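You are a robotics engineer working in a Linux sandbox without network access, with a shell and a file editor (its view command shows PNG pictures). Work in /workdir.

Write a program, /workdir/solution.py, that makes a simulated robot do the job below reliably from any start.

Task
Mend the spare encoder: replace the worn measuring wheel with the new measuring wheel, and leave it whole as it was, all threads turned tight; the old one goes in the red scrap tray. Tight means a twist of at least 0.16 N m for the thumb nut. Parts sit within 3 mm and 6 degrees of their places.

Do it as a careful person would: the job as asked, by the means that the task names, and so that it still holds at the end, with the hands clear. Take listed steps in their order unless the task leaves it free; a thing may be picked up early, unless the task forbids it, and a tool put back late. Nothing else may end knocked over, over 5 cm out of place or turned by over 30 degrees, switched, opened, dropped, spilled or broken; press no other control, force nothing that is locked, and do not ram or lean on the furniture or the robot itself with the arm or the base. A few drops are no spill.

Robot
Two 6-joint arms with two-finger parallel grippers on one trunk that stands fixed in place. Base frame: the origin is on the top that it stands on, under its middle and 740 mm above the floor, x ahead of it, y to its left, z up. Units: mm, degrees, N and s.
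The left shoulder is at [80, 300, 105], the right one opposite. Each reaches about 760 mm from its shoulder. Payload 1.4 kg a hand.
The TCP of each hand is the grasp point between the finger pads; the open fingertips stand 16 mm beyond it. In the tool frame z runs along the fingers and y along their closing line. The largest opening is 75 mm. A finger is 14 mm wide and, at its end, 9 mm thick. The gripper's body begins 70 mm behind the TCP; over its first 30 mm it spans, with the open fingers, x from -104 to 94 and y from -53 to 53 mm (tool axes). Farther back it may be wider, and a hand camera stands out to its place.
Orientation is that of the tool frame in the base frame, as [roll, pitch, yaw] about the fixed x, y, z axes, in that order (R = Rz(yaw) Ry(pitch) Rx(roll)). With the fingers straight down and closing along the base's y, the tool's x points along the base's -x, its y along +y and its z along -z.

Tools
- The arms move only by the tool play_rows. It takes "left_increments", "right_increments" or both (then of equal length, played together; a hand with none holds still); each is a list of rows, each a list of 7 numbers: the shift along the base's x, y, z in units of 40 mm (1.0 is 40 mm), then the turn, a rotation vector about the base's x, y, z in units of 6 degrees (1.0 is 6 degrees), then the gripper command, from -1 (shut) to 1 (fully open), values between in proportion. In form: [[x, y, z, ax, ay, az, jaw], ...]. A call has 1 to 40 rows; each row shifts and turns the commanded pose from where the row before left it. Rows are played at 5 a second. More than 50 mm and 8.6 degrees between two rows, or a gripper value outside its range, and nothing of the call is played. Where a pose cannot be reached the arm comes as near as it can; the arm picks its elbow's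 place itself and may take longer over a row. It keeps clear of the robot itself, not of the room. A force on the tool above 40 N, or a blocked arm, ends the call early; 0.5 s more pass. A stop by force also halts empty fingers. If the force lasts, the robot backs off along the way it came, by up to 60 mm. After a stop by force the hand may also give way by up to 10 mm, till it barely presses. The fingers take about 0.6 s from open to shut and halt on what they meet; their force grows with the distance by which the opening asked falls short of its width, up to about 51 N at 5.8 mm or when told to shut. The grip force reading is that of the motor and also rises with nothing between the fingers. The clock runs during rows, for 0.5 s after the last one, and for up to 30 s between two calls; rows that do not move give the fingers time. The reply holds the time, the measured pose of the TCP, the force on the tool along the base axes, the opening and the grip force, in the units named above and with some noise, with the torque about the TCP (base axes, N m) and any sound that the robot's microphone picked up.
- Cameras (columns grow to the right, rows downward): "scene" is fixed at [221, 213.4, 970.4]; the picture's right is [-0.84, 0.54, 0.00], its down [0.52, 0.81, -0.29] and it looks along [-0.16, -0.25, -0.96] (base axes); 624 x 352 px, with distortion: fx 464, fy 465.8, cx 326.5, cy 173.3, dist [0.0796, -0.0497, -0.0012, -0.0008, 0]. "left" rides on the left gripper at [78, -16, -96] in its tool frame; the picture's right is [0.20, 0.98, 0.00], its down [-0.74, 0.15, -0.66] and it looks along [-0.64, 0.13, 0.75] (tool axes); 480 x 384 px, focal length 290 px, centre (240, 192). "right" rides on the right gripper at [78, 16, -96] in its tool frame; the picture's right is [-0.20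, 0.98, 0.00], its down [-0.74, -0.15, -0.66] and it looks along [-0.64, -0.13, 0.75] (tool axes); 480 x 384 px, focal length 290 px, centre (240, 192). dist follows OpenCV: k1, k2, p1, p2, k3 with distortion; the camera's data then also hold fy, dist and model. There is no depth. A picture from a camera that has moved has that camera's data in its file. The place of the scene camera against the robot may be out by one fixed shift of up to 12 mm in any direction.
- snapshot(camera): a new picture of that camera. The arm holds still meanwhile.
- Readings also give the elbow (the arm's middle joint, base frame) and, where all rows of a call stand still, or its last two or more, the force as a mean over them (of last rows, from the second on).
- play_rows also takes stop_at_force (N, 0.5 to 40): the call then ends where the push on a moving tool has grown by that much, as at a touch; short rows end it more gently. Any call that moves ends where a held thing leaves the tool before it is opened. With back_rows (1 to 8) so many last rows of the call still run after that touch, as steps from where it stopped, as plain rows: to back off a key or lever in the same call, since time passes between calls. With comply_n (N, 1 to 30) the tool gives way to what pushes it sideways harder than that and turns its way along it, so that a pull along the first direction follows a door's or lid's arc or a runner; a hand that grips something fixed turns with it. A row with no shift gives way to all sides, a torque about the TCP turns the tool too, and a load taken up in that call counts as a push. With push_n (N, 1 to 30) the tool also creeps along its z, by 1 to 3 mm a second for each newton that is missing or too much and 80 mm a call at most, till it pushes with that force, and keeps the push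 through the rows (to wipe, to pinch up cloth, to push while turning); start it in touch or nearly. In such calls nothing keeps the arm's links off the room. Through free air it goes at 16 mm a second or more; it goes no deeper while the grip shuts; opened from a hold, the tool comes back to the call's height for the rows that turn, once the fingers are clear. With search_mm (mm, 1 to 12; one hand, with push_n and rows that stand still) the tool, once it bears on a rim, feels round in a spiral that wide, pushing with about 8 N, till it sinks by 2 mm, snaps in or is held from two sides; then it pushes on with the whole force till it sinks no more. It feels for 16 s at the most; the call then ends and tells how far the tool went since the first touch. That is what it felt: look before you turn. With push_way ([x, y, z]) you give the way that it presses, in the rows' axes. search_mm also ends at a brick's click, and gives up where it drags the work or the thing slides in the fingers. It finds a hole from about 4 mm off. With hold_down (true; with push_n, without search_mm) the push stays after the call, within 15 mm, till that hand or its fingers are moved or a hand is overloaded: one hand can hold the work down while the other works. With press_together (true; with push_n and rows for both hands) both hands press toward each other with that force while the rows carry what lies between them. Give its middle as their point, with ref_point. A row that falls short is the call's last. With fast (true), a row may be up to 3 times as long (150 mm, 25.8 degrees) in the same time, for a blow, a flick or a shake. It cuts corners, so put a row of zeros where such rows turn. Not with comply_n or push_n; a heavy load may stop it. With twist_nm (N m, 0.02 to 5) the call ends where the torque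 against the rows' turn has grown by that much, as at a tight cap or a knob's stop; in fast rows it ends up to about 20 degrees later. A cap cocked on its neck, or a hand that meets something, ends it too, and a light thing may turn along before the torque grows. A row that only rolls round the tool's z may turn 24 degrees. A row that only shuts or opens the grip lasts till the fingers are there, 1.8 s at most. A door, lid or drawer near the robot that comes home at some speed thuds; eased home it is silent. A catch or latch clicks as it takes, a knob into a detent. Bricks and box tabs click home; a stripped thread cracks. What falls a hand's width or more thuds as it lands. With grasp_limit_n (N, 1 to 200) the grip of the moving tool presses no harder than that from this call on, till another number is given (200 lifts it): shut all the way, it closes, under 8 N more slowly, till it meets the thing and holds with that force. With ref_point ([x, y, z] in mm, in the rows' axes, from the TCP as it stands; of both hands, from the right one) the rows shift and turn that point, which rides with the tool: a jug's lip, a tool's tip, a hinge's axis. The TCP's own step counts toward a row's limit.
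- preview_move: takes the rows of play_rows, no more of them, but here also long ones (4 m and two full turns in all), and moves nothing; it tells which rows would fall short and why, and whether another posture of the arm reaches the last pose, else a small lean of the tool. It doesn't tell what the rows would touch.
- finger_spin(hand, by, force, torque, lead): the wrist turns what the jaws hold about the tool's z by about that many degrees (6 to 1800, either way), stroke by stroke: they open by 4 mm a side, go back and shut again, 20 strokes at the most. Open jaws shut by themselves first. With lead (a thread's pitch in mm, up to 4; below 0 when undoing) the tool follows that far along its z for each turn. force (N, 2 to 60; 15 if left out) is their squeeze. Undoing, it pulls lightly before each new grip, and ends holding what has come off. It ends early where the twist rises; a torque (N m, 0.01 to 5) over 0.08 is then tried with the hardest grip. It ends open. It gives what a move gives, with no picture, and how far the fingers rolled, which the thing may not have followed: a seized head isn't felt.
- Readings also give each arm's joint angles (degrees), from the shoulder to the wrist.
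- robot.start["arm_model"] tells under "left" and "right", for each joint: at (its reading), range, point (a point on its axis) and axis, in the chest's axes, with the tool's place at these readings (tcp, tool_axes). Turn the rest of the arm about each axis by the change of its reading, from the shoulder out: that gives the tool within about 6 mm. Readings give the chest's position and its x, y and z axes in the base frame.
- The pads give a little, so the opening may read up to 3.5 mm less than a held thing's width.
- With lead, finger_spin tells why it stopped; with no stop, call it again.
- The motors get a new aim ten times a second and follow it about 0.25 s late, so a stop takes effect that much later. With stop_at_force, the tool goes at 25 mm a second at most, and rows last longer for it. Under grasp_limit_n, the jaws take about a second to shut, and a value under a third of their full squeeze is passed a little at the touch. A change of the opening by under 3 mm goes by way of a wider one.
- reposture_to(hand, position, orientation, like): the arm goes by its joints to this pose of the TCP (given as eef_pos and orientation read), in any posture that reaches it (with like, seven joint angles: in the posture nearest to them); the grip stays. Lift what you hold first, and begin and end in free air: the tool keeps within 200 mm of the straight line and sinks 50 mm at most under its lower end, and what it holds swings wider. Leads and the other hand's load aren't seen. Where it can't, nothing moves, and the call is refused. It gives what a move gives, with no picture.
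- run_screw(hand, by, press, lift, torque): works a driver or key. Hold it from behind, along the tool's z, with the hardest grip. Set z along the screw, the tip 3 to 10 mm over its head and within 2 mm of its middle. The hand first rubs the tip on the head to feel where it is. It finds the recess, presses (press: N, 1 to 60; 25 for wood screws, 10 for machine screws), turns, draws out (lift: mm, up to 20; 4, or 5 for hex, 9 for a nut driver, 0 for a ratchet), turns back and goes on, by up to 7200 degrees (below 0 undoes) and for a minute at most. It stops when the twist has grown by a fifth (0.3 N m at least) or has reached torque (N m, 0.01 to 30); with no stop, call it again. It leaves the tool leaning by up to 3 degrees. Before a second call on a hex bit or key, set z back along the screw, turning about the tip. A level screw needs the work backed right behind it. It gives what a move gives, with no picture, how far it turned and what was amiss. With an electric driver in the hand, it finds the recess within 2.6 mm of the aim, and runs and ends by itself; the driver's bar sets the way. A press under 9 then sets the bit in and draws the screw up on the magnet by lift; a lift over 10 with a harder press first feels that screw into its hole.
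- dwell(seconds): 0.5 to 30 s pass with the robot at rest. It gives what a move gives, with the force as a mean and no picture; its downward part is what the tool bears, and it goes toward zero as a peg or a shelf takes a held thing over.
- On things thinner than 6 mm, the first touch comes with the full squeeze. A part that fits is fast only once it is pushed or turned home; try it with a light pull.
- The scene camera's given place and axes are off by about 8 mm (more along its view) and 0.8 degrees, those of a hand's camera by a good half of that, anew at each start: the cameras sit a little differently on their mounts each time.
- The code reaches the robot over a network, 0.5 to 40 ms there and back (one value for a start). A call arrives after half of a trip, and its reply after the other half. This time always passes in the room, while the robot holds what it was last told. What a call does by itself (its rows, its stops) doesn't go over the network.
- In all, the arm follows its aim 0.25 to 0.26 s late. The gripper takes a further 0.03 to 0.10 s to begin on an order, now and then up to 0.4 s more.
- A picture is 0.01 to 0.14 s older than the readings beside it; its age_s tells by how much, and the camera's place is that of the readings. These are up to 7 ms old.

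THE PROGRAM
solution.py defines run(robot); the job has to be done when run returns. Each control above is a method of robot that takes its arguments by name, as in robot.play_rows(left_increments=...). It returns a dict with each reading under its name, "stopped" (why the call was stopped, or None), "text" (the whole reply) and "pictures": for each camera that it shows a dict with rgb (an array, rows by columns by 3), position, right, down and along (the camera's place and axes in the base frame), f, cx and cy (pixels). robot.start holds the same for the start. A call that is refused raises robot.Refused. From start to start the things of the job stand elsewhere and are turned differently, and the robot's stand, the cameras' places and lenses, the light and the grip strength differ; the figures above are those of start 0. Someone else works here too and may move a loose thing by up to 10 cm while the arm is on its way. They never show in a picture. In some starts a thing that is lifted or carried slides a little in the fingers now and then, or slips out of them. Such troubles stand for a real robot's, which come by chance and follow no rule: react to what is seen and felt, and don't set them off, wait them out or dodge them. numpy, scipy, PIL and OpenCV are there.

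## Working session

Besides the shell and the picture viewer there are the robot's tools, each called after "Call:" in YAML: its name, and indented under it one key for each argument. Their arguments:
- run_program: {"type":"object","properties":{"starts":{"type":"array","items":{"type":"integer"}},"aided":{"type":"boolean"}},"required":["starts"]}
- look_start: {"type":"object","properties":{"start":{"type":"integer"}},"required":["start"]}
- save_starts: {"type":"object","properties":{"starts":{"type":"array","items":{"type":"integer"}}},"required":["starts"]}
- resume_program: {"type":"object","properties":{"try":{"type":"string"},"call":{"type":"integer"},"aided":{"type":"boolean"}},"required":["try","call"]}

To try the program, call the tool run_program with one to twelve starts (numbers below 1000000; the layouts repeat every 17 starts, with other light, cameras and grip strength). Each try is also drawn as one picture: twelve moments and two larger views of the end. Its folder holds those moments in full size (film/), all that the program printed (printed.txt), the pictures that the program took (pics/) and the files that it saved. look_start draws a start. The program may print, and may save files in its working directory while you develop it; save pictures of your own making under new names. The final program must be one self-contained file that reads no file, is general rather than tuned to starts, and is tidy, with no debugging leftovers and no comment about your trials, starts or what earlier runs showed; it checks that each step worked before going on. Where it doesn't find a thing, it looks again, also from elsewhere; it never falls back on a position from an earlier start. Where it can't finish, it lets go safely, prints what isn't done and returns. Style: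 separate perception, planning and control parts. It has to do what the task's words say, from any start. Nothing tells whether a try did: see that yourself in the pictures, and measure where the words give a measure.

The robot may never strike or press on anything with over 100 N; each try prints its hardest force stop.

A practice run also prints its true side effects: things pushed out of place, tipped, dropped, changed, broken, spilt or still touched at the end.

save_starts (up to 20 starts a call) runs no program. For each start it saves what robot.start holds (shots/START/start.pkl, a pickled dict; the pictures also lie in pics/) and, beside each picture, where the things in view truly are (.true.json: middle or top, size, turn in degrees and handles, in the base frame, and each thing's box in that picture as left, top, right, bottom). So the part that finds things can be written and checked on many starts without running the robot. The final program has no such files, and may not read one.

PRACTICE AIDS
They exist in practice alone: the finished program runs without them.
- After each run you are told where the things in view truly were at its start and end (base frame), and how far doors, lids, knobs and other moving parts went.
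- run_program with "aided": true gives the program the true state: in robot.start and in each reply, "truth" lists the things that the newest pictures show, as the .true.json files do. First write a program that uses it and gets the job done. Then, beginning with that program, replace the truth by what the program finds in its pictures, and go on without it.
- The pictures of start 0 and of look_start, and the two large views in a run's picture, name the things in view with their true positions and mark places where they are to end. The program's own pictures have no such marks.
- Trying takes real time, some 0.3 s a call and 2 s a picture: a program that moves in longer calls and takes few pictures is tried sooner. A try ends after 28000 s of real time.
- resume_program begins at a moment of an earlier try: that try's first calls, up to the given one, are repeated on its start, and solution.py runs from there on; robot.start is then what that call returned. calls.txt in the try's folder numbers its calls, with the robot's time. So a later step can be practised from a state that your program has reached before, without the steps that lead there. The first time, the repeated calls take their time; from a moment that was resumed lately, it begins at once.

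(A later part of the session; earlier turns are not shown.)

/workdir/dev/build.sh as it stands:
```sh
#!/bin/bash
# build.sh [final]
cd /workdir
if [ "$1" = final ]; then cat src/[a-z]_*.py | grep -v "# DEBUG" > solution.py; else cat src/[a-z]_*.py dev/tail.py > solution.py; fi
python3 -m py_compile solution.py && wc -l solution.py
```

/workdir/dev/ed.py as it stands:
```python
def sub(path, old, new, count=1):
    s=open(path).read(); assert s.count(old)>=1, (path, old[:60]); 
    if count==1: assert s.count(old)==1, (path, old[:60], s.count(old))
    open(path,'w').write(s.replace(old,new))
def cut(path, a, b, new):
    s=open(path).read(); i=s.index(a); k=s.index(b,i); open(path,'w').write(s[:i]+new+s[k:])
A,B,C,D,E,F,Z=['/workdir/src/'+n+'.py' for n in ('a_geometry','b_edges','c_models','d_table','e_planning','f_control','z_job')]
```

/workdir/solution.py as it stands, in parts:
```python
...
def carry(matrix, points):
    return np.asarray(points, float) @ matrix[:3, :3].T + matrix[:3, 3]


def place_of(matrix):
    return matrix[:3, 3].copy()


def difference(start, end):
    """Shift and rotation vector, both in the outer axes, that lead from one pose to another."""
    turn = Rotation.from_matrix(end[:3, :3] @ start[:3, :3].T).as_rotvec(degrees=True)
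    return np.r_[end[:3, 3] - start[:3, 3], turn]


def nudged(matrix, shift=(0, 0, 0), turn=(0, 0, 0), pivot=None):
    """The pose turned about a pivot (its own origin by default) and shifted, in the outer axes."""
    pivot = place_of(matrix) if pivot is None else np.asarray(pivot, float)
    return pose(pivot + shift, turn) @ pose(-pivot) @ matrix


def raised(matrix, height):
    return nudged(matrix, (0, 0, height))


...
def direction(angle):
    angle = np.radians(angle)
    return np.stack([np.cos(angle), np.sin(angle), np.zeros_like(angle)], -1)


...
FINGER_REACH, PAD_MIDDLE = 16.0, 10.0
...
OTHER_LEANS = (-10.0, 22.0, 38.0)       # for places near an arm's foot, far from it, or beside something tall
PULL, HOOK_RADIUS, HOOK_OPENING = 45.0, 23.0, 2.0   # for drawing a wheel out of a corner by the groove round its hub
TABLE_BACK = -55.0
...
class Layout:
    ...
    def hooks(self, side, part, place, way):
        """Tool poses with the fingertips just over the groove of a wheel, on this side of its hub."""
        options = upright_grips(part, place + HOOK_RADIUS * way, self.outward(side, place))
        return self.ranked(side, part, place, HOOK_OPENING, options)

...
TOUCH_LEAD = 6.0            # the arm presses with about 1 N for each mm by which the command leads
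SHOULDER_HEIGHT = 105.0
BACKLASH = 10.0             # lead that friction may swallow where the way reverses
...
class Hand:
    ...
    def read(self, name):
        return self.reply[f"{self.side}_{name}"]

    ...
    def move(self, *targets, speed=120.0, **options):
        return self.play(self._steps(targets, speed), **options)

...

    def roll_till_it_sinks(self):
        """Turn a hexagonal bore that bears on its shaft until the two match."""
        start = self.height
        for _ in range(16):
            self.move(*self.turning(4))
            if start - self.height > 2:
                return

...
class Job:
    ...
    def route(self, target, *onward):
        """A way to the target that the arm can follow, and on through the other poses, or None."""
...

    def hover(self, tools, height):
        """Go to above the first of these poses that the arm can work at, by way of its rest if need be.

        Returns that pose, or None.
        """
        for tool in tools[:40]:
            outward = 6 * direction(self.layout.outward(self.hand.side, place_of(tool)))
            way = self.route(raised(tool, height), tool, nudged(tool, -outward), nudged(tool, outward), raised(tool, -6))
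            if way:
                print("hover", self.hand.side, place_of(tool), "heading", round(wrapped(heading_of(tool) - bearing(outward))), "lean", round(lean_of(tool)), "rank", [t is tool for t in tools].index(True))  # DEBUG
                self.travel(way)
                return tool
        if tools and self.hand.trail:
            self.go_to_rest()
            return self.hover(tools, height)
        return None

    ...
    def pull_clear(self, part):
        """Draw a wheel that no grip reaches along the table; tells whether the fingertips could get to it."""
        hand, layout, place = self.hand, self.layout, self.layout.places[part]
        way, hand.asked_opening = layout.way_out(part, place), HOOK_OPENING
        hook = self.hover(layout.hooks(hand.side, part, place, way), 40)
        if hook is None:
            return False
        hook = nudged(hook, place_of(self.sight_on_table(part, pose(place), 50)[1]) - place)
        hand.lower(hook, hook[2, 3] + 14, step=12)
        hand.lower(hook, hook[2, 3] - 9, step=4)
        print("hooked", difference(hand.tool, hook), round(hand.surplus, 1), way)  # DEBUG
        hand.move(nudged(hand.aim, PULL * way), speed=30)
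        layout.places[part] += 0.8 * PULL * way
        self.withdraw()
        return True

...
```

```bash
cd /workdir; for s in 316 312 302; do echo == $s; grep -n "pull_clear\|hooked\|table new\|hover" runs/033_start$s/trace.txt | cut -c1-230 | head -42; done
```

```text
== 316
13:6 preview<route<hover<pull_clear every row is in reach
14:## hover left [180.9 233.4  29.9] heading -64 lean 8 rank 0
15:7 travel<travel<hover<pull_clear t16.4 l d[ 55.1 189.8 -86.7   3.2  -0.3 -21.6] p[187.0, 216.7, 75.0] o[179.4, 9.1, 82.9] F[0.3, -1.6, 1.0] Mz0.01 w1.5 g0.1 
16:8 look<sight_on_table<pull_clear left new m [165, 234, 12] y-79 t0; thumb [130, 30, 111] y-90 t0; worn  [130, 30, 78] y-90 t0
17:## table new wheel [161.9 246.3  -3.4] 0 -134 0.94 79
18:9 _steer<lower<pull_clear t17.2 l d[  1.    8.  -12.    0.3   0.3  -0. ] p[186.1, 226.1, 63.6] o[-179.8, 8.3, 83.1] F[-2.0, -2.6, 3.3] Mz0.06 w1.5 g0.1 
19:10 _steer<lower<pull_clear t17.9 l d[  1.7   1.5 -12.   -0.3  -0.2  -0.1] p[188.5, 229.4, 52.1] o[179.9, 8.7, 83.1] F[-1.2, -3.5, 2.2] Mz0.05 w1.5 g0.1 
20:11 _steer<lower<pull_clear t18.7 l d[-0.  -0.8 -8.  -0.  -0.  -0.1] p[188.9, 229.2, 44.0] o[179.8, 8.6, 82.8] F[-1.3, -0.9, 2.1] Mz-0.01 w1.5 g0.0 
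21:12 _steer<lower<pull_clear t19.4 l d[-0.3 -0.7 -4.  -0.1  0.   0.1] p[188.9, 228.6, 39.6] o[179.7, 8.7, 82.8] F[1.3, 2.7, 3.9] Mz-0.05 w1.5 g0.0 
22:13 _steer<lower<pull_clear t20.1 l d[-0.3 -0.3 -4.  -0.   0.1  0.1] p[188.8, 228.5, 35.9] o[179.7, 8.7, 82.7] F[1.2, 0.8, 2.7] Mz0.0 w1.5 g0.0 
23:14 _steer<lower<pull_clear t21.0 l d[-0.2 -0.2 -4.  -0.   0.1  0.1] p[188.4, 228.4, 31.4] o[-180.0, 8.7, 82.9] F[3.8, 0.5, 1.6] Mz-0.06 w1.5 g0.0 
24:15 _steer<lower<pull_clear t21.7 l d[ 0.1 -0.1 -4.  -0.  -0.1  0. ] p[189.1, 227.6, 29.0] o[179.7, 8.9, 82.9] F[1.8, 1.2, 4.3] Mz-0.02 w1.5 g0.1 
25:16 _steer<lower<pull_clear t22.5 l d[-0.4  0.4 -4.   0.1  0.1 -0. ] p[189.2, 227.6, 28.7] o[179.7, 8.9, 82.9] F[2.0, -0.2, 9.7] Mz-0.1 w1.5 g0.0 
26:17 _steer<lower<pull_clear t23.2 l d[ 0.  0. -4.  0.  0.  0.] p[189.1, 227.5, 28.6] o[179.7, 8.9, 83.0] F[1.4, 0.9, 14.2] Mz-0.1 w1.5 g0.1 
27:## hooked [-0.6  0.7  1.5  0.2  0.1 -0.1] 9.2 [ 1.  -0.3  0. ]
28:18 pull_clear t25.4 l d[ 43.5 -11.6   0.    0.   -0.    0. ] p[197.0, 227.8, 28.8] o[-172.6, 6.9, 85.9] F[-7.9, -1.9, 16.1] Mz0.02 w1.2 g0.0 
29:19 rise<withdraw<pull_clear t27.5 l d[ 0.   0.  56.1  0.   0.   0. ] p[227.2, 214.7, 69.1] o[-179.0, 9.3, 83.4] F[-0.4, -0.6, -2.5] Mz0.06 w1.7 g0.0 
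32:21 preview<route<hover<pull_clear every row is in reach
33:## hover left [218.1 232.2  26.5] heading -32 lean 8 rank 0
34:22 travel<travel<hover<pull_clear t29.8 l d[-7.8  2.7 -3.5  0.2  0.3 37.9] p[222.2, 216.5, 70.9] o[-179.5, 8.5, 120.4] F[0.3, -2.0, 0.5] Mz-0.04 w1.7 g0.1 
35:23 look<sight_on_table<pull_clear left new m [181, 230, 12] y-81 t0; thumb [130, 30, 111] y-90 t0; worn  [130, 30, 78] y-90 t0
36:## table new wheel [182.8 234.8 -13.1] 1 -7 0.21 14
== 312
17:9 preview<route<hover<pull_clear left hand would fall short: row 10, 11 (row 10: the arm would meet the robot's body; short by 39.0 mm and 0.0 degrees; no clear posture reaches the last pose from here)
18:10 preview<route<hover<pull_clear every row is in reach
19:## hover left [119.1 181.5  29.9] heading 56 lean 8 rank 1
20:11 travel<travel<hover<pull_clear t18.6 l d[ 10.7 150.7 -88.9   2.5   7.4  75.9] p[127.8, 173.2, 78.2] o[-176.2, 7.2, -178.5] F[-0.4, -2.2, 0.3] Mz-0.06 w2.5 g0.1 
21:12 look<sight_on_table<pull_clear left new m [122, 191, 12] y-83 t0; thumb [130, 30, 111] y-90 t0; worn  [130, 30, 78] y-90 t0
22:## table new wheel [105.7 191.2  -1.4] 0 -104 0.92 77
23:13 _steer<lower<pull_clear t19.4 l d[  3.5  -2.2 -12.   -0.4  -0.1   0.4] p[132.0, 170.4, 67.5] o[-175.1, 7.7, -177.7] F[-2.8, -2.0, 3.5] Mz-0.02 w2.5 g0.1 
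24:14 _steer<lower<pull_clear t20.1 l d[  0.6  -0.2 -12.    0.3   0.3  -0.1] p[132.2, 169.6, 55.2] o[-175.5, 7.5, -177.8] F[-0.7, -1.2, 2.7] Mz0.0 w2.5 g0.1 
25:15 _steer<lower<pull_clear t20.8 l d[ 0.4  0.3 -6.5  0.   0.1 -0. ] p[132.2, 169.7, 48.5] o[-175.6, 7.5, -177.8] F[-1.1, -1.8, 2.7] Mz0.04 w2.5 g0.0 
26:16 _steer<lower<pull_clear t21.6 l d[ 0.4  0.3 -4.  -0.   0.1 -0.1] p[132.4, 170.3, 44.8] o[-175.5, 7.3, -177.8] F[-1.9, -1.2, 2.8] Mz0.04 w2.5 g0.0 
27:17 _steer<lower<pull_clear t22.3 l d[ 0.3 -0.2 -4.   0.1 -0.  -0. ] p[133.2, 169.9, 40.4] o[-175.5, 7.3, -177.8] F[-1.5, -1.6, 2.4] Mz0.06 w2.5 g0.1 
28:18 _steer<lower<pull_clear t23.0 l d[-0.3  0.1 -4.   0.1 -0.  -0. ] p[132.9, 169.2, 36.2] o[-175.5, 7.3, -177.8] F[0.1, -1.0, 2.6] Mz0.0 w2.5 g0.1 
29:19 _steer<lower<pull_clear t23.7 l d[-0.1  0.6 -4.   0.1 -0.  -0. ] p[132.5, 169.9, 33.2] o[-175.5, 7.3, -177.8] F[-1.3, -1.1, 4.7] Mz0.02 w2.6 g0.4 
30:20 _steer<lower<pull_clear t24.4 l d[ 0.2  0.1 -4.   0.1 -0.  -0. ] p[132.4, 170.0, 33.1] o[-175.5, 7.3, -177.8] F[-0.1, -0.7, 8.7] Mz0.01 w2.6 g0.0 
31:21 _steer<lower<pull_clear t25.2 l d[ 0.  0. -4.  0.  0.  0.] p[132.4, 170.1, 32.7] o[-175.4, 7.2, -177.8] F[-2.0, 1.1, 14.2] Mz0.04 w2.6 g0.4 
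32:## hooked [ 0.4 -0.   2.   0.2 -0.1 -0.1] 7.5 [ 0.9 -0.5  0. ]
33:22 pull_clear t27.3 l d[ 39.  -22.5   0.   -0.   -0.5   0. ] p[152.1, 155.3, 31.2] o[-176.7, 3.0, -179.4] F[-4.2, 2.1, 11.2] Mz-0.06 w2.7 g0.0 
34:23 rise<withdraw<pull_clear t29.4 l d[ 0.   0.  62.6  0.   0.   0. ] p[170.0, 146.9, 79.8] o[-176.1, 6.6, -178.3] F[-0.6, -1.1, -1.8] Mz-0.05 w2.8 g0.0 
37:25 preview<route<hover<pull_clear every row is in reach
38:## hover left [156.9 186.1  28.5] heading -53 lean 8 rank 0
39:26 travel<travel<hover<pull_clear t33.2 l d[ -6.2  28.2  -9.6  -0.6  -6.9 -97.5] p[168.6, 174.8, 75.9] o[178.6, 12.6, 84.2] F[2.1, -1.5, 0.5] Mz0.06 w2.8 g0.0 
40:27 look<sight_on_table<pull_clear left new m [143, 176, 12] y-83 t0; thumb [130, 30, 111] y-90 t0; worn  [130, 30, 78] y-90 t0
41:## table new wheel [125.6 176.7  -2.7] 1 -45 0.97 85
42:28 _steer<lower<pull_clear t34.0 l d[-10.1   3.7 -12.    0.2   0.5  -0.4] p[156.5, 181.7, 63.9] o[179.8, 11.9, 83.6] F[2.2, -1.0, 2.8] Mz-0.03 w2.8 g0.0 
43:29 _steer<lower<pull_clear t34.7 l d[ -1.7  -1.2 -12.   -0.4  -0.3   0.2] p[154.3, 179.5, 52.6] o[179.4, 12.3, 83.5] F[4.4, -1.2, 3.3] Mz-0.06 w2.8 g0.1 
44:30 _steer<lower<pull_clear t35.4 l d[-0.1  0.4 -5.  -0.1 -0.   0.2] p[154.1, 179.7, 47.7] o[179.3, 12.5, 83.5] F[2.8, -2.5, 3.2] Mz-0.01 w2.8 g0.0 
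45:31 _steer<lower<pull_clear t36.2 l d[ 0.   0.2 -4.   0.1  0.   0.2] p[154.0, 179.7, 44.1] o[179.2, 12.6, 83.5] F[0.2, 0.6, 2.5] Mz-0.03 w2.8 g0.1 
46:32 _steer<lower<pull_clear t36.9 l d[ 0.1  0.2 -4.   0.2  0.1  0.1] p[154.5, 178.9, 40.2] o[179.1, 12.8, 83.7] F[1.9, 1.2, 3.0] Mz0.0 w2.8 g0.0 
47:33 _steer<lower<pull_clear t37.6 l d[-0.3  0.8 -4.   0.3  0.2 -0. ] p[153.7, 180.7, 36.0] o[179.5, 12.4, 84.0] F[-0.5, 0.3, 1.6] Mz0.04 w2.8 g0.0 
48:34 _steer<lower<pull_clear t38.3 l d[ 0.3 -0.5 -4.  -0.  -0.1 -0.2] p[154.1, 180.0, 31.8] o[179.5, 12.5, 84.0] F[-0.4, -1.0, 2.1] Mz-0.03 w2.8 g0.0 
49:35 _steer<lower<pull_clear t39.0 l d[ 0.   0.  -4.   0.1 -0.1 -0.2] p[153.7, 179.7, 31.3] o[179.4, 12.4, 83.8] F[-1.1, 0.8, 7.4] Mz0.05 w2.8 g0.1 
50:36 _steer<lower<pull_clear t39.8 l d[ 0.  0. -4.  0.  0.  0.] p[153.6, 179.6, 31.1] o[179.4, 12.4, 83.7] F[-0.5, 4.3, 14.0] Mz-0.09 w2.8 g0.0 
51:## hooked [ 0.5  0.4  2.5  0.  -0.   0. ] 7.3 [0.9 0.5 0. ]
52:37 pull_clear t41.9 l d[39.  22.5  0.   0.2 -1.2  0. ] p[184.1, 195.0, 31.3] o[-179.9, 14.2, 84.1] F[-6.9, -1.1, 11.6] Mz0.1 w2.7 g0.1 
53:38 rise<withdraw<pull_clear t43.8 l d[ 0.   0.  54.5  0.   0.   0. ] p[190.1, 202.0, 72.8] o[179.2, 12.1, 83.6] F[-1.8, -1.5, -2.3] Mz0.01 w2.9 g0.2 
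== 302
17:9 preview<route<hover<pull_clear left hand would fall short: row 11, 12, 13, 14 (row 11: the arm would meet the robot's body; short by 14.0 mm and 0.0 degrees; no clear posture reaches the last pose from here; it does with the 
18:10 preview<route<hover<pull_clear left hand would fall short: row 11, 12, 13, 14 (row 11: the arm would meet the robot's body; short by 15.0 mm and 0.0 degrees; no clear posture reaches the last pose from here; it does with the
19:11 preview<route<hover<pull_clear left hand would fall short: row 12 (row 12: the arm would meet the robot's body; short by 4.0 mm and 0.0 degrees; another posture of the arm reaches the last pose)
20:12 preview<route<hover<pull_clear left hand would fall short: row 12 (row 12: the arm would meet the robot's body; short by 4.0 mm and 0.0 degrees; another posture of the arm reaches the last pose)
21:13 preview<route<hover<pull_clear left hand would fall short: row 12 (row 12: the arm would meet the robot's body; short by 4.0 mm and 0.0 degrees; another posture of the arm reaches the last pose)
22:14 preview<route<hover<pull_clear left hand would fall short: row 12 (row 12: the arm would meet the robot's body; short by 4.0 mm and 0.0 degrees; another posture of the arm reaches the last pose)
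23:15 preview<route<hover<pull_clear left hand would fall short: row 12 (row 12: the arm would meet the robot's body; short by 4.0 mm and 0.0 degrees; another posture of the arm reaches the last pose)
24:16 preview<route<hover<pull_clear left hand would fall short: row 12 (row 12: the arm would meet the robot's body; short by 4.0 mm and 0.0 degrees; another posture of the arm reaches the last pose)
25:17 preview<route<hover<pull_clear left hand would fall short: row 12 (row 12: the arm would meet the robot's body; short by 4.0 mm and 0.0 degrees; another posture of the arm reaches the last pose)
26:18 preview<route<hover<pull_clear left hand would fall short: row 12 (row 12: the arm would meet the robot's body; short by 4.0 mm and 0.0 degrees; another posture of the arm reaches the last pose)
27:19 preview<route<hover<pull_clear left hand would fall short: row 12 (row 12: the arm would meet the robot's body; short by 4.0 mm and 0.0 degrees; another posture of the arm reaches the last pose)
28:20 preview<route<hover<pull_clear left hand would fall short: row 12 (row 12: the arm would meet the robot's body; short by 4.0 mm and 0.0 degrees; another posture of the arm reaches the last pose)
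29:21 preview<route<hover<pull_clear left hand would fall short: row 12 (row 12: the arm would meet the robot's body; short by 4.0 mm and 0.0 degrees; another posture of the arm reaches the last pose)
30:22 preview<route<hover<pull_clear left hand would fall short: row 12 (row 12: the arm would meet the robot's body; short by 4.0 mm and 0.0 degrees; another posture of the arm reaches the last pose)
31:23 preview<route<hover<pull_clear left hand would fall short: row 12 (row 12: the arm would meet the robot's body; short by 4.0 mm and 0.0 degrees; another posture of the arm reaches the last pose)
32:24 preview<route<hover<pull_clear left hand would fall short: row 12 (row 12: the arm would meet the robot's body; short by 4.0 mm and 0.0 degrees; another posture of the arm reaches the last pose)
33:25 preview<route<hover<pull_clear left hand would fall short: row 8, 9, 10, 11, 12, 13, 14 (row 8: the arm would meet the robot's body; short by 8.0 mm and 3.0 degrees; another posture of the arm reaches the last pose)
34:26 preview<route<hover<pull_clear left hand would fall short: row 8, 9, 10, 11, 12, 13, 14 (row 8: the arm would meet the robot's body; short by 14.0 mm and 9.0 degrees; another posture of the arm reaches the last pose)
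35:27 preview<route<hover<pull_clear left hand would fall short: row 9, 10, 11 (row 9: the arm would meet the robot's body; short by 17.0 mm and 9.0 degrees; another posture of the arm reaches the last pose)
36:28 preview<route<hover<pull_clear left hand would fall short: row 8, 9, 10, 11, 12, 13, 14 (row 8: the arm would meet the robot's body; short by 7.0 mm and 3.0 degrees; another posture of the arm reaches the last pose)
37:29 preview<route<hover<pull_clear left hand would fall short: row 8, 9, 10, 11, 12, 13, 14 (row 8: the arm would meet the robot's body; short by 4.0 mm and 2.0 degrees; another posture of the arm reaches the last pose)
38:30 preview<route<hover<pull_clear left hand would fall short: row 8, 9, 10, 11, 12, 13, 14 (row 8: the arm would meet the robot's body; short by 12.0 mm and 9.0 degrees; another posture of the arm reaches the last pose)
39:31 preview<route<hover<pull_clear left hand would fall short: row 9, 10, 11 (row 9: the arm would meet the robot's body; short by 16.0 mm and 8.0 degrees; another posture of the arm reaches the last pose)
40:32 preview<route<hover<pull_clear left hand would fall short: row 1, 2, 3, 4, 5, 6, 7, 8, 9, 10, 11, 12, 13, 14 (row 1: joint 4 at its end (1 is at the shoulder); short by 1.0 mm and 9.0 degrees; another posture of the arm reac
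41:33 preview<route<hover<pull_clear left hand would fall short: row 1, 2, 3, 4, 5, 6, 7, 8, 9, 10, 11, 12, 13, 14 (row 1: joint 4 at its end (1 is at the shoulder); short by 1.0 mm and 9.0 degrees; another posture of the arm reac
42:34 preview<route<hover<pull_clear left hand would fall short: row 1, 2, 3, 4, 5, 6, 7, 8, 9, 10, 11, 12, 13, 14 (row 1: joint 4 at its end (1 is at the shoulder); short by 1.0 mm and 9.0 degrees; another posture of the arm reac
43:35 preview<route<hover<pull_clear left hand would fall short: row 1, 2, 3, 4, 6, 7, 8, 9, 10, 11, 12, 13, 14 (row 1: joint 4 at its end (1 is at the shoulder); short by 1.0 mm and 9.0 degrees; another posture of the arm reaches
44:36 preview<route<hover<pull_clear left hand would fall short: row 1, 2, 3, 4, 5, 7, 8, 9, 10, 11, 12, 13, 14 (row 1: joint 4 at its end (1 is at the shoulder); short by 1.0 mm and 9.0 degrees; another posture of the arm reaches
45:37 preview<route<hover<pull_clear left hand would fall short: row 1, 2, 3, 4, 5, 6, 7, 8, 9, 10, 11, 12, 13, 14 (row 1: joint 4 at its end (1 is at the shoulder); short by 1.0 mm and 9.0 degrees; another posture of the arm reac
46:38 preview<route<hover<pull_clear left hand would fall short: row 1, 2, 3, 4, 5, 7, 8, 9, 10, 11, 12, 13, 14 (row 1: joint 4 at its end (1 is at the shoulder); short by 1.0 mm and 9.0 degrees; another posture of the arm reaches
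47:39 preview<route<hover<pull_clear left hand would fall short: row 11, 12 (row 11: the arm would meet the robot's body; short by 14.0 mm and 0.0 degrees; no clear posture reaches the last pose from here; it does with the tool tu
48:40 preview<route<hover<pull_clear left hand would fall short: row 8, 9, 10 (row 8: the arm would meet the robot's body; short by 10.0 mm and 5.0 degrees; another posture of the arm reaches the last pose)
49:41 preview<route<hover<pull_clear left hand would fall short: row 8, 9, 10, 11, 12, 13, 14 (row 8: the arm would meet the robot's body; short by 13.0 mm and 11.0 degrees; another posture of the arm reaches the last pose)
50:42 preview<route<hover<pull_clear every row is in reach
51:## hover left [ -5.6 137.   30.1] heading -56 lean -10 rank 5
52:43 travel<travel<hover<pull_clear t20.1 l d[-133.1  103.4  -89.5   10.4  -14.2  -92.2] p[8.8, 152.7, 71.9] o[-175.5, -9.2, 13.4] F[2.7, 2.1, -1.0] Mz0.07 w2.2 g0.1 
53:44 look<sight_on_table<pull_clear left new m [14, 150, 12] y-34 t0; thumb [130, 30, 111] y-90 t0; worn  [130, 30, 78] y-90 t0
54:## table new wheel [ 21.6 151.3   5.1] 1 54 1.0 48
55:45 _steer<lower<pull_clear t21.0 l d[  5.4  -5.2 -12.   -0.5   0.2  -0.8] p[8.8, 142.9, 63.7] o[-176.8, -8.3, 12.1] F[-4.3, -0.8, 2.4] Mz0.1 w2.2 g0.0 
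56:46 _steer<lower<pull_clear t21.7 l d[  5.4   1.7 -12.    0.5  -0.3   0.3] p[15.3, 144.2, 51.6] o[-176.4, -8.4, 12.2] F[-2.5, -0.7, 1.2] Mz0.07 w2.2 g0.1 
57:47 _steer<lower<pull_clear t22.4 l d[ 0.8  0.8 -4.   0.2 -0.2  0.2] p[16.4, 145.3, 47.5] o[-176.0, -8.9, 12.1] F[-0.8, 0.4, 2.4] Mz0.01 w2.2 g0.0 
58:48 _steer<lower<pull_clear t23.2 l d[ 0.  -0.  -4.  -0.2  0.   0.2] p[16.7, 145.3, 42.7] o[-176.0, -8.9, 12.3] F[0.3, 1.3, 1.2] Mz-0.06 w2.2 g0.1 
```

```bash
cd /workdir; cp -r src src_v6; cat > /tmp/e.py <<'EOF'
exec(open('/workdir/dev/ed.py').read())
sub(F,'''    def roll_till_it_sinks(self):''','''    def drag(self, way, distance):
        """Bear lightly on what the fingertips touch and draw it along; returns how far it came."""
        def gone():
            return (carry(self.tool, (0, 0, FINGER_REACH)) - start) * [1, 1, 0]

        start = carry(self.tool, (0, 0, FINGER_REACH))
        for _ in range(12):
            lift = np.clip(0.5 * (self.read("wrist_force")[2] - DRAG_FORCE), -2, 4)
            if gone() @ way > distance or self.move(nudged(self.aim, 6 * way + [0, 0, lift])):
                break
        self.move(nudged(self.aim, difference(self.aim, self.tool)[:3] * [1, 1, 0]))
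        return gone()

    def roll_till_it_sinks(self):''')
sub(F,'''SHOULDER_HEIGHT = 105.0''','''DRAG_FORCE = 6.0
SHOULDER_HEIGHT = 105.0''')
sub(E,'''PULL, HOOK_RADIUS, HOOK_OPENING = 45.0, 23.0, 2.0   # for drawing a wheel out of a corner by the groove round its hub''',
'''PULL, HOOK_RADIUS, HOOK_OPENING = 35.0, 23.0, 2.0   # for drawing a wheel out of a corner with the fingertips on its disc''')
sub(E,'''"""Tool poses with the fingertips just over the groove of a wheel, on this side of its hub."""''','''"""Tool poses with the fingertips just over the disc of a wheel, on this side of its hub."""''')
sub(Z,'''    def hover(self, tools, height):
        """Go to above the first of these poses that the arm can work at, by way of its rest if need be.

        Returns that pose, or None.
        """
        for tool in tools[:40]:
            outward = 6 * direction(self.layout.outward(self.hand.side, place_of(tool)))
            way = self.route(raised(tool, height), tool, nudged(tool, -outward), nudged(tool, outward), raised(tool, -6))
''','''    def hover(self, tools, height, onward=(0, 0, 0)):
        """Go to above the first of these poses that the arm can work at, by way of its rest if need be.

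        The work may lead on by a shift.  Returns that pose, or None.
        """
        for tool in tools[:40]:
            outward = 6 * direction(self.layout.outward(self.hand.side, place_of(tool)))
            nearby = (nudged(tool, shift) for shift in (-outward, outward, np.add(onward, (0, 0, -6))))
            way = self.route(raised(tool, height), tool, *nearby)
''')
sub(Z,'''            return self.hover(tools, height)
''','''            return self.hover(tools, height, onward)
''')
sub(Z,'''        hook = self.hover(layout.hooks(hand.side, part, place, way), 40)
''','''        hook = self.hover(layout.hooks(hand.side, part, place, way), 40, 0.6 * PULL * way)
''')
sub(Z,'''        hand.move(nudged(hand.aim, PULL * way), speed=30)
        layout.places[part] += 0.8 * PULL * way
''','''        layout.places[part] += hand.drag(way, PULL)
''')
EOF
python3 /tmp/e.py; sed -n '/^def _job(robot):/,$p' solution.py > dev/pulltest.py; dev/build.sh; (echo; cat dev/pulltest.py) >> solution.py; tail -12 solution.py
```

```text
1944 solution.py
        _pickle.dump(rec.log, open('log.pkl', 'wb')); print('real time', round(_time.time() - t0))

def _job(robot):
    job = Job(robot); job.survey(); layout = job.layout; job.visit_encoder()
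    def truth(): return [(x['centre'], x['tilt']) for x in robot.snapshot(camera='left')['truth'] if x['name'].startswith('new')]
    for k in range(2):
        try:
            before = layout.places[NEW_WHEEL] - layout.origin; way = layout.way_out(NEW_WHEEL, layout.places[NEW_WHEEL])
            done = job.pull_clear(NEW_WHEEL)
            print('Pulled', done, before, way, layout.places[NEW_WHEEL] - layout.origin, truth())
        except Retry as reason: print('Failed', reason); job.withdraw()
    job.go_to_rest()
```

Call:
run_program:
  starts: [313,302,322,312,316]
  aided: true

```text
start 313: the program crashed; ended at 53 s after 124 calls; force stops 0; side effects: wheel new is still touched; picture: runs/034_start313/film.png
truly, at the start (base frame, mm): new measuring wheel middle [32.0, 167.0, 12.0], turned -81.0 degrees; thumb nut middle [130.0, 30.0, 111.0], turned -90.0 degrees; worn measuring wheel middle [130.0, 30.0, 78.0], turned -90.0 degrees; red scrap tray top [203.0, -133.0, 4.0], turned -91.0 degrees; scrap tray middle [203.0, -133.0, 14.0], turned -91.0 degrees
truly, at the end (base frame, mm): new measuring wheel middle [3.0, 116.0, 13.0], turned -81.0 degrees; thumb nut middle [130.0, 30.0, 111.0], turned -90.0 degrees; worn measuring wheel middle [130.0, 30.0, 78.0], turned -90.0 degrees; red scrap tray top [203.0, -133.0, 4.0], turned -91.0 degrees; scrap tray middle [203.0, -133.0, 14.0], turned -91.0 degrees
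Pulled True [ 31.9 167.    0. ] [-0.3 -1.   0. ] [ 20.6 145.7   0.1] [([27.0, 152.0, 12.0], 0)]
Pulled True [ 20.6 145.7   0.1] [-0.7 -0.7  0. ] [ -8.7 109.4   0.9] [([3.0, 116.0, 13.0], 2)]
Traceback (most recent call last):
  File "solution.py", line 1942, in run
    try: _job(rec)
         ~~~~^^^^^
  File "solution.py", line 1955, in _job
    job.go_to_rest()
    ~~~~~~~~~~~~~~^^
  File "solution.py", line 1371, in go_to_rest
    self.travel(way)
    ~~~~~~~~~~~^^^^^
  File "solution.py", line 1360, in travel
    raise Retry(f"the {self.hand.side} arm did not get through ({hitch})")
<run_path>.Retry: the left arm did not get through (no way found)

start 302: the program ran to its end; ended at 60 s after 128 calls; force stops 0; side effects: none; picture: runs/034_start302/film.png
truly, at the start (base frame, mm): new measuring wheel middle [14.0, 150.0, 12.0], turned -34.0 degrees; thumb nut middle [130.0, 30.0, 111.0], turned -90.0 degrees; worn measuring wheel middle [130.0, 30.0, 78.0], turned -90.0 degrees; red scrap tray top [229.0, -109.0, 4.0], turned -109.0 degrees; scrap tray middle [229.0, -109.0, 14.0], turned -109.0 degrees
truly, at the end (base frame, mm): new measuring wheel middle [-36.0, 152.0, 12.0], turned -34.0 degrees; thumb nut middle [130.0, 30.0, 111.0], turned -90.0 degrees; worn measuring wheel middle [130.0, 30.0, 78.0], turned -90.0 degrees; red scrap tray top [229.0, -109.0, 4.0], turned -109.0 degrees; scrap tray middle [229.0, -109.0, 14.0], turned -109.0 degrees
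Pulled True [ 15.4 149.6   0. ] [-0.7 -0.7  0. ] [  2.5 121.8   5. ] [([-4.0, 129.0, 12.0], 0)]
Pulled True [  2.5 121.8   5. ] [-0.7  0.7  0. ] [-24.7 147.    1.6] [([-36.0, 152.0, 12.0], 0)]

start 322: the program ran to its end; ended at 57 s after 52 calls; force stops 0; side effects: none; picture: runs/034_start322/film.png
truly, at the start (base frame, mm): new measuring wheel middle [45.0, 153.0, 12.0], turned -36.0 degrees; thumb nut middle [130.0, 30.0, 111.0], turned -90.0 degrees; worn measuring wheel middle [130.0, 30.0, 78.0], turned -90.0 degrees; red scrap tray top [167.0, -160.0, 4.0], turned -97.0 degrees; scrap tray middle [167.0, -160.0, 14.0], turned -97.0 degrees
truly, at the end (base frame, mm): new measuring wheel middle [-6.0, 127.0, 12.0], turned -35.0 degrees; thumb nut middle [130.0, 30.0, 111.0], turned -90.0 degrees; worn measuring wheel middle [130.0, 30.0, 78.0], turned -90.0 degrees; red scrap tray top [167.0, -160.0, 4.0], turned -97.0 degrees; scrap tray middle [167.0, -160.0, 14.0], turned -97.0 degrees
Pulled True [ 46. 150.   0.] [-0.7 -0.7  0. ] [ 15.  120.1   0.2] [([22.0, 121.0, 12.0], 0)]
Pulled True [ 15.  120.1   0.2] [-1.   0.3  0. ] [-16.9 126.3   0.9] [([-6.0, 127.0, 12.0], 0)]

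start 312: the program ran to its end; ended at 57 s after 85 calls; force stops 0; side effects: none; picture: runs/034_start312/film.png
truly, at the start (base frame, mm): new measuring wheel middle [122.0, 191.0, 12.0], turned -83.0 degrees; thumb nut middle [130.0, 30.0, 111.0], turned -90.0 degrees; worn measuring wheel middle [130.0, 30.0, 78.0], turned -90.0 degrees; red scrap tray top [222.0, -146.0, 4.0], turned -88.0 degrees; scrap tray middle [222.0, -146.0, 14.0], turned -88.0 degrees
truly, at the end (base frame, mm): new measuring wheel middle [181.0, 186.0, 12.0], turned -83.0 degrees; thumb nut middle [130.0, 30.0, 111.0], turned -90.0 degrees; worn measuring wheel middle [130.0, 30.0, 78.0], turned -90.0 degrees; red scrap tray top [222.0, -146.0, 4.0], turned -88.0 degrees; scrap tray middle [222.0, -146.0, 14.0], turned -88.0 degrees
Pulled True [125.3 193.    0. ] [ 0.9 -0.5  0. ] [172.3 161.5  -1.5] [([161.0, 161.0, 12.0], 0)]
Pulled True [172.3 161.5  -1.5] [0.5 0.9 0. ] [192.2 188.7  -3.4] [([181.0, 186.0, 12.0], 0)]

start 316: the program ran to its end; ended at 52 s after 52 calls; force stops 0; side effects: none; picture: runs/034_start316/film.png
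truly, at the start (base frame, mm): new measuring wheel middle [165.0, 234.0, 12.0], turned -79.0 degrees; thumb nut middle [130.0, 30.0, 111.0], turned -90.0 degrees; worn measuring wheel middle [130.0, 30.0, 78.0], turned -90.0 degrees; red scrap tray top [239.0, -118.0, 4.0], turned -91.0 degrees; scrap tray middle [239.0, -118.0, 14.0], turned -91.0 degrees
truly, at the end (base frame, mm): new measuring wheel middle [231.0, 216.0, 12.0], turned -78.0 degrees; thumb nut middle [130.0, 30.0, 111.0], turned -90.0 degrees; worn measuring wheel middle [130.0, 30.0, 78.0], turned -90.0 degrees; red scrap tray top [239.0, -118.0, 4.0], turned -91.0 degrees; scrap tray middle [239.0, -118.0, 14.0], turned -91.0 degrees
Pulled True [161.5 226.    0. ] [ 1.  -0.3  0. ] [200.  224.5  -3.3] [([199.0, 224.0, 12.0], 0)]
Pulled True [200.  224.5  -3.3] [ 1.  -0.3  0. ] [232.7 217.2  -3.6] [([231.0, 216.0, 12.0], 0)]
```

```bash
cd /workdir; grep -v "preview" runs/034_start313/trace.txt | cut -c1-330 | tail -42; grep preview runs/034_start313/trace.txt | tail -5 | cut -c1-300
```

```text
18 drag<pull_clear t25.2 l d[-1.6 -5.8  3.9 -0.   0.  -0. ] p[13.5, 122.8, 47.1] o[177.6, 5.5, -27.2] F[-0.3, 0.5, 11.3] Mz-0.05 w2.1 g0.9 
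19 drag<pull_clear t26.0 l d[-1.6 -5.8  2.7 -0.   0.  -0. ] p[13.2, 122.4, 46.8] o[178.5, 5.6, -27.2] F[2.0, 3.0, 7.9] Mz-0.07 w2.1 g0.6 
20 drag<pull_clear t26.7 l d[-1.6 -5.8  0.9 -0.   0.  -0. ] p[13.6, 121.6, 46.3] o[179.8, 5.6, -26.9] F[2.0, 3.4, 6.2] Mz-0.09 w2.2 g0.9 
21 drag<pull_clear t27.4 l d[-1.6 -5.8  0.1 -0.   0.  -0. ] p[14.1, 120.9, 46.0] o[-179.1, 5.7, -26.7] F[0.5, 5.0, 6.1] Mz-0.03 w2.2 g2.1 
22 drag<pull_clear t28.1 l d[-1.6 -5.8  0.1 -0.   0.  -0. ] p[8.7, 106.9, 47.1] o[178.4, 5.4, -27.0] F[-0.9, 3.7, 4.4] Mz0.02 w1.9 g0.8 
23 drag<pull_clear t28.9 l d[-1.6 -5.8 -0.8 -0.   0.  -0. ] p[8.7, 106.9, 47.1] o[178.4, 5.4, -27.0] F[-0.8, 4.0, 3.7] Mz0.01 w1.9 g1.2 left hand out of reach, approached as far as the arm can: row 1 (row 1: the arm would meet the robot's body; short by 6.0 mm and 0.0 degrees)
24 drag<pull_clear t29.6 l d[0. 0. 0. 0. 0. 0.] p[8.7, 106.9, 47.1] o[178.4, 5.4, -26.9] F[-1.0, 2.7, 4.5] Mz-0.01 w1.9 g0.6 
25 rise<withdraw<pull_clear t30.9 l d[ 0.   0.  30.1  0.   0.   0. ] p[5.4, 98.9, 69.5] o[177.2, 5.4, -27.2] F[0.0, -0.6, -1.6] Mz0.0 w1.7 g0.1 
26 truth left new m [27, 152, 12] y-81 t0; thumb [130, 30, 111] y-90 t0; worn  [130, 30, 78] y-90 t0
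## Pulled True [ 31.9 167.    0. ] [-0.3 -1.   0. ] [ 20.6 145.7   0.1] [([27.0, 152.0, 12.0], 0)]
## hover left [ -3.  130.7  30. ] heading -102 lean 8 rank 0
28 travel<travel<hover<pull_clear t32.1 l d[-9.6  6.5  0.  -1.5  0.9 -2.7] p[-4.0, 100.7, 75.1] o[174.7, 5.1, -30.0] F[0.6, -3.1, -1.7] Mz-0.02 w1.7 g0.1 
29 look<sight_on_table<pull_clear left new m [27, 152, 12] y-81 t0; thumb [130, 30, 111] y-90 t0; worn  [130, 30, 78] y-90 t0
## table new wheel [  8.8 148.3   0.9] 1 105 0.84 72
30 _steer<lower<pull_clear t33.0 l d[ -0.1   9.2 -12.    1.3  -0.4  -0. ] p[-2.7, 112.7, 63.0] o[176.8, 5.4, -29.9] F[1.0, -3.9, 1.5] Mz-0.06 w1.7 g0.0 
31 _steer<lower<pull_clear t33.7 l d[ -1.    0.8 -10.4  -0.    0.1   0. ] p[-4.3, 112.3, 54.5] o[176.2, 5.4, -30.0] F[1.5, -0.6, 2.1] Mz0.03 w1.7 g0.0 
32 _steer<lower<pull_clear t34.4 l d[ 0.1  0.4 -1.9  0.3 -0.1  0.1] p[-4.0, 113.4, 52.5] o[176.3, 5.4, -30.0] F[1.7, -1.5, 1.8] Mz-0.06 w1.7 g0.0 
33 _steer<lower<pull_clear t35.1 l d[-0.1  0.  -4.   0.3 -0.   0.1] p[-3.5, 113.1, 47.9] o[176.7, 5.6, -29.7] F[-2.2, 0.5, 0.0] Mz0.06 w1.7 g0.0 
34 _steer<lower<pull_clear t35.9 l d[-0.4  0.  -4.  -0.  -0.  -0.1] p[-4.5, 112.9, 44.2] o[176.6, 5.6, -29.9] F[-0.1, -0.3, 3.0] Mz-0.01 w1.7 g0.1 
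35 _steer<lower<pull_clear t36.6 l d[ 0.3  0.  -4.   0.  -0.1  0. ] p[-4.1, 113.4, 40.3] o[176.6, 5.6, -29.8] F[0.1, -0.4, 1.6] Mz0.02 w1.7 g0.1 
36 _steer<lower<pull_clear t37.3 l d[-0.   0.  -4.   0.  -0.1 -0. ] p[-4.5, 113.6, 37.7] o[176.6, 5.6, -29.9] F[0.2, 0.3, 5.4] Mz-0.02 w1.7 g0.1 
37 _steer<lower<pull_clear t38.1 l d[ 0.3  0.  -4.   0.  -0.1  0. ] p[-4.2, 113.4, 37.6] o[176.6, 5.6, -29.8] F[-0.9, 0.3, 8.1] Mz0.03 w1.7 g0.5 
38 _steer<lower<pull_clear t38.8 l d[ 0.  0. -4.  0.  0.  0.] p[-4.5, 113.5, 37.5] o[176.6, 5.6, -29.8] F[-1.1, 0.0, 13.3] Mz-0.02 w1.7 g0.5 
## hooked [ 0.4  0.3  1.1  0.  -0.1 -0.1] 9.2 [-0.7 -0.7  0. ]
39 drag<pull_clear t39.5 l d[-4.2 -4.2  3.6 -0.   0.1 -0. ] p[-5.1, 112.9, 37.6] o[177.1, 5.6, -29.6] F[2.6, 3.0, 9.3] Mz-0.08 w1.7 g0.0 
40 drag<pull_clear t40.2 l d[-4.2 -4.2  1.7 -0.   0.1 -0. ] p[-5.6, 112.1, 37.5] o[178.2, 5.4, -29.2] F[2.9, 3.1, 7.7] Mz-0.05 w1.7 g0.0 
41 drag<pull_clear t41.0 l d[-4.2 -4.2  0.9 -0.   0.  -0. ] p[-6.1, 111.3, 37.5] o[179.3, 5.1, -28.8] F[3.6, 2.5, 7.8] Mz-0.02 w1.4 g0.1 
42 drag<pull_clear t41.7 l d[-4.2 -4.2  0.9 -0.   0.  -0. ] p[-7.8, 109.5, 37.5] o[-179.9, 4.5, -28.5] F[4.1, 2.6, 5.8] Mz0.01 w1.5 g0.0 
43 drag<pull_clear t42.4 l d[-4.2 -4.2 -0.1 -0.   0.  -0. ] p[-16.1, 96.7, 38.2] o[178.0, 4.5, -28.9] F[2.1, 2.0, 5.2] Mz0.04 w1.6 g0.0 
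44 drag<pull_clear t43.1 l d[-4.2 -4.2 -0.4 -0.   0.  -0. ] p[-17.1, 95.4, 38.0] o[178.8, 4.2, -28.6] F[4.2, 3.0, 6.7] Mz0.01 w1.3 g0.0 
45 drag<pull_clear t43.9 l d[-4.2 -4.2  0.4 -0.   0.  -0. ] p[-24.4, 86.7, 38.5] o[177.6, 4.1, -29.0] F[5.0, 2.8, 5.0] Mz-0.03 w1.5 g0.1 
46 drag<pull_clear t44.6 l d[-4.2 -4.2 -0.5 -0.   0.  -0. ] p[-25.7, 85.4, 38.4] o[178.4, 3.9, -28.6] F[4.5, 2.6, 6.1] Mz0.01 w1.4 g0.1 
47 drag<pull_clear t45.3 l d[-4.2 -4.2  0.1 -0.   0.  -0. ] p[-32.6, 77.3, 38.7] o[177.4, 4.1, -28.9] F[4.8, 2.1, 6.6] Mz-0.03 w1.5 g0.1 
48 drag<pull_clear t46.1 l d[ 7.3 -8.4  0.   0.  -0.2  0. ] p[-31.1, 76.6, 38.7] o[177.7, 4.1, -28.9] F[0.0, 4.9, 5.6] Mz0.08 w1.4 g0.2 left hand out of reach, approached as far as the arm can: row 1 (row 1: the arm would meet the robot's body; short by 6.0 mm and 0.0 degrees)
49 rise<withdraw<pull_clear t46.8 l d[ 0.   0.  38.5  0.   0.   0. ] p[-31.1, 76.6, 38.7] o[177.8, 4.1, -28.9] F[0.8, 3.9, 6.1] Mz0.08 w1.5 g0.0 left hand out of reach, approached as far as the arm can: row 1 (row 1: the arm would meet the robot's body; short by 7.0 mm and 0.0 degrees)
50 truth left new m [3, 116, 13] y-81 t2; thumb [130, 30, 111] y-90 t0; worn  [130, 30, 78] y-90 t0
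## Pulled True [ 20.6 145.7   0.1] [-0.7 -0.7  0. ] [ -8.7 109.4   0.9] [([3.0, 116.0, 13.0], 2)]
65 go_to_rest t48.2 l d[36.2 26.3 37.5  0.1  1.5  1.7] p[-31.1, 76.6, 38.7] o[177.8, 4.1, -28.9] F[0.5, 4.7, 4.9] Mz0.1 w1.5 g0.1 left hand out of reach, approached as far as the arm can: row 1 (row 1: the arm would meet the robot's body; short by 21.0 mm and 1.0 degrees)
80 go_to_rest t49.6 l d[154.4 -57.5 125.5  -3.7  11.  132.3] p[-31.1, 76.6, 38.7] o[177.8, 4.1, -28.9] F[0.7, 3.7, 5.1] Mz0.07 w1.5 g0.0 left hand out of reach, approached as far as the arm can: row 1 (row 1: the arm would meet the robot's body; short by 21.0 mm and 1.0 degrees)
95 go_to_rest t51.0 l d[161.8 -44.9 125.5  -5.4  13.8 133.8] p[-31.1, 76.5, 38.7] o[177.8, 4.2, -28.8] F[0.6, 4.0, 5.0] Mz0.06 w1.5 g0.1 left hand out of reach, approached as far as the arm can: row 1 (row 1: the arm would meet the robot's body; short by 12.0 mm and 8.0 degrees)
110 go_to_rest t52.5 l d[330.8 154.1  95.   -6.   14.7 196.2] p[-31.1, 76.5, 38.7] o[177.8, 4.2, -28.8] F[1.1, 4.2, 5.3] Mz0.06 w1.5 g0.0 left hand out of reach, approached as far as the arm can: row 1 (row 1: the arm would meet the robot's body; short by 13.0 mm and 8.0 degrees)
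## real time 129
120 preview<route<go_to_rest left hand would fall short: row 6, 7, 8, 9, 10, 11, 12, 13, 14, 15, 16, 17, 18 (row 6: the arm would meet the robot's body; short by 5.0 mm and 8.0 degrees; another posture of the arm reaches the last
121 preview<route<go_to_rest left hand would fall short: row 2, 3, 4, 5, 6, 7, 8, 9, 10, 11, 12, 13, 14, 15, 16, 17, 18 (row 2: the arm would meet the robot's body; short by 5.0 mm and 16.0 degrees; another posture of the arm rea
122 preview<route<go_to_rest left hand would fall short: row 2, 3, 4, 5, 6, 7, 8, 9, 10, 11, 12, 13, 14, 15, 16, 17, 18 (row 2: the arm would meet the robot's body; short by 11.0 mm and 3.0 degrees; another posture of the arm rea
123 preview<route<go_to_rest left hand would fall short: row 2, 3, 4, 5, 6, 7, 8, 9, 10, 11, 12, 13, 14, 15, 16, 17, 18 (row 2: the arm would meet the robot's body; short by 151.0 mm and 32.0 degrees; another posture of the arm r
124 preview<route<go_to_rest left hand would fall short: row 3, 4, 5, 6, 7, 8, 9, 10, 11, 12, 13, 14, 15, 16, 17, 18 (row 3: the arm would meet the robot's body; short by 1.0 mm and 7.0 degrees; another posture of the arm reaches
```

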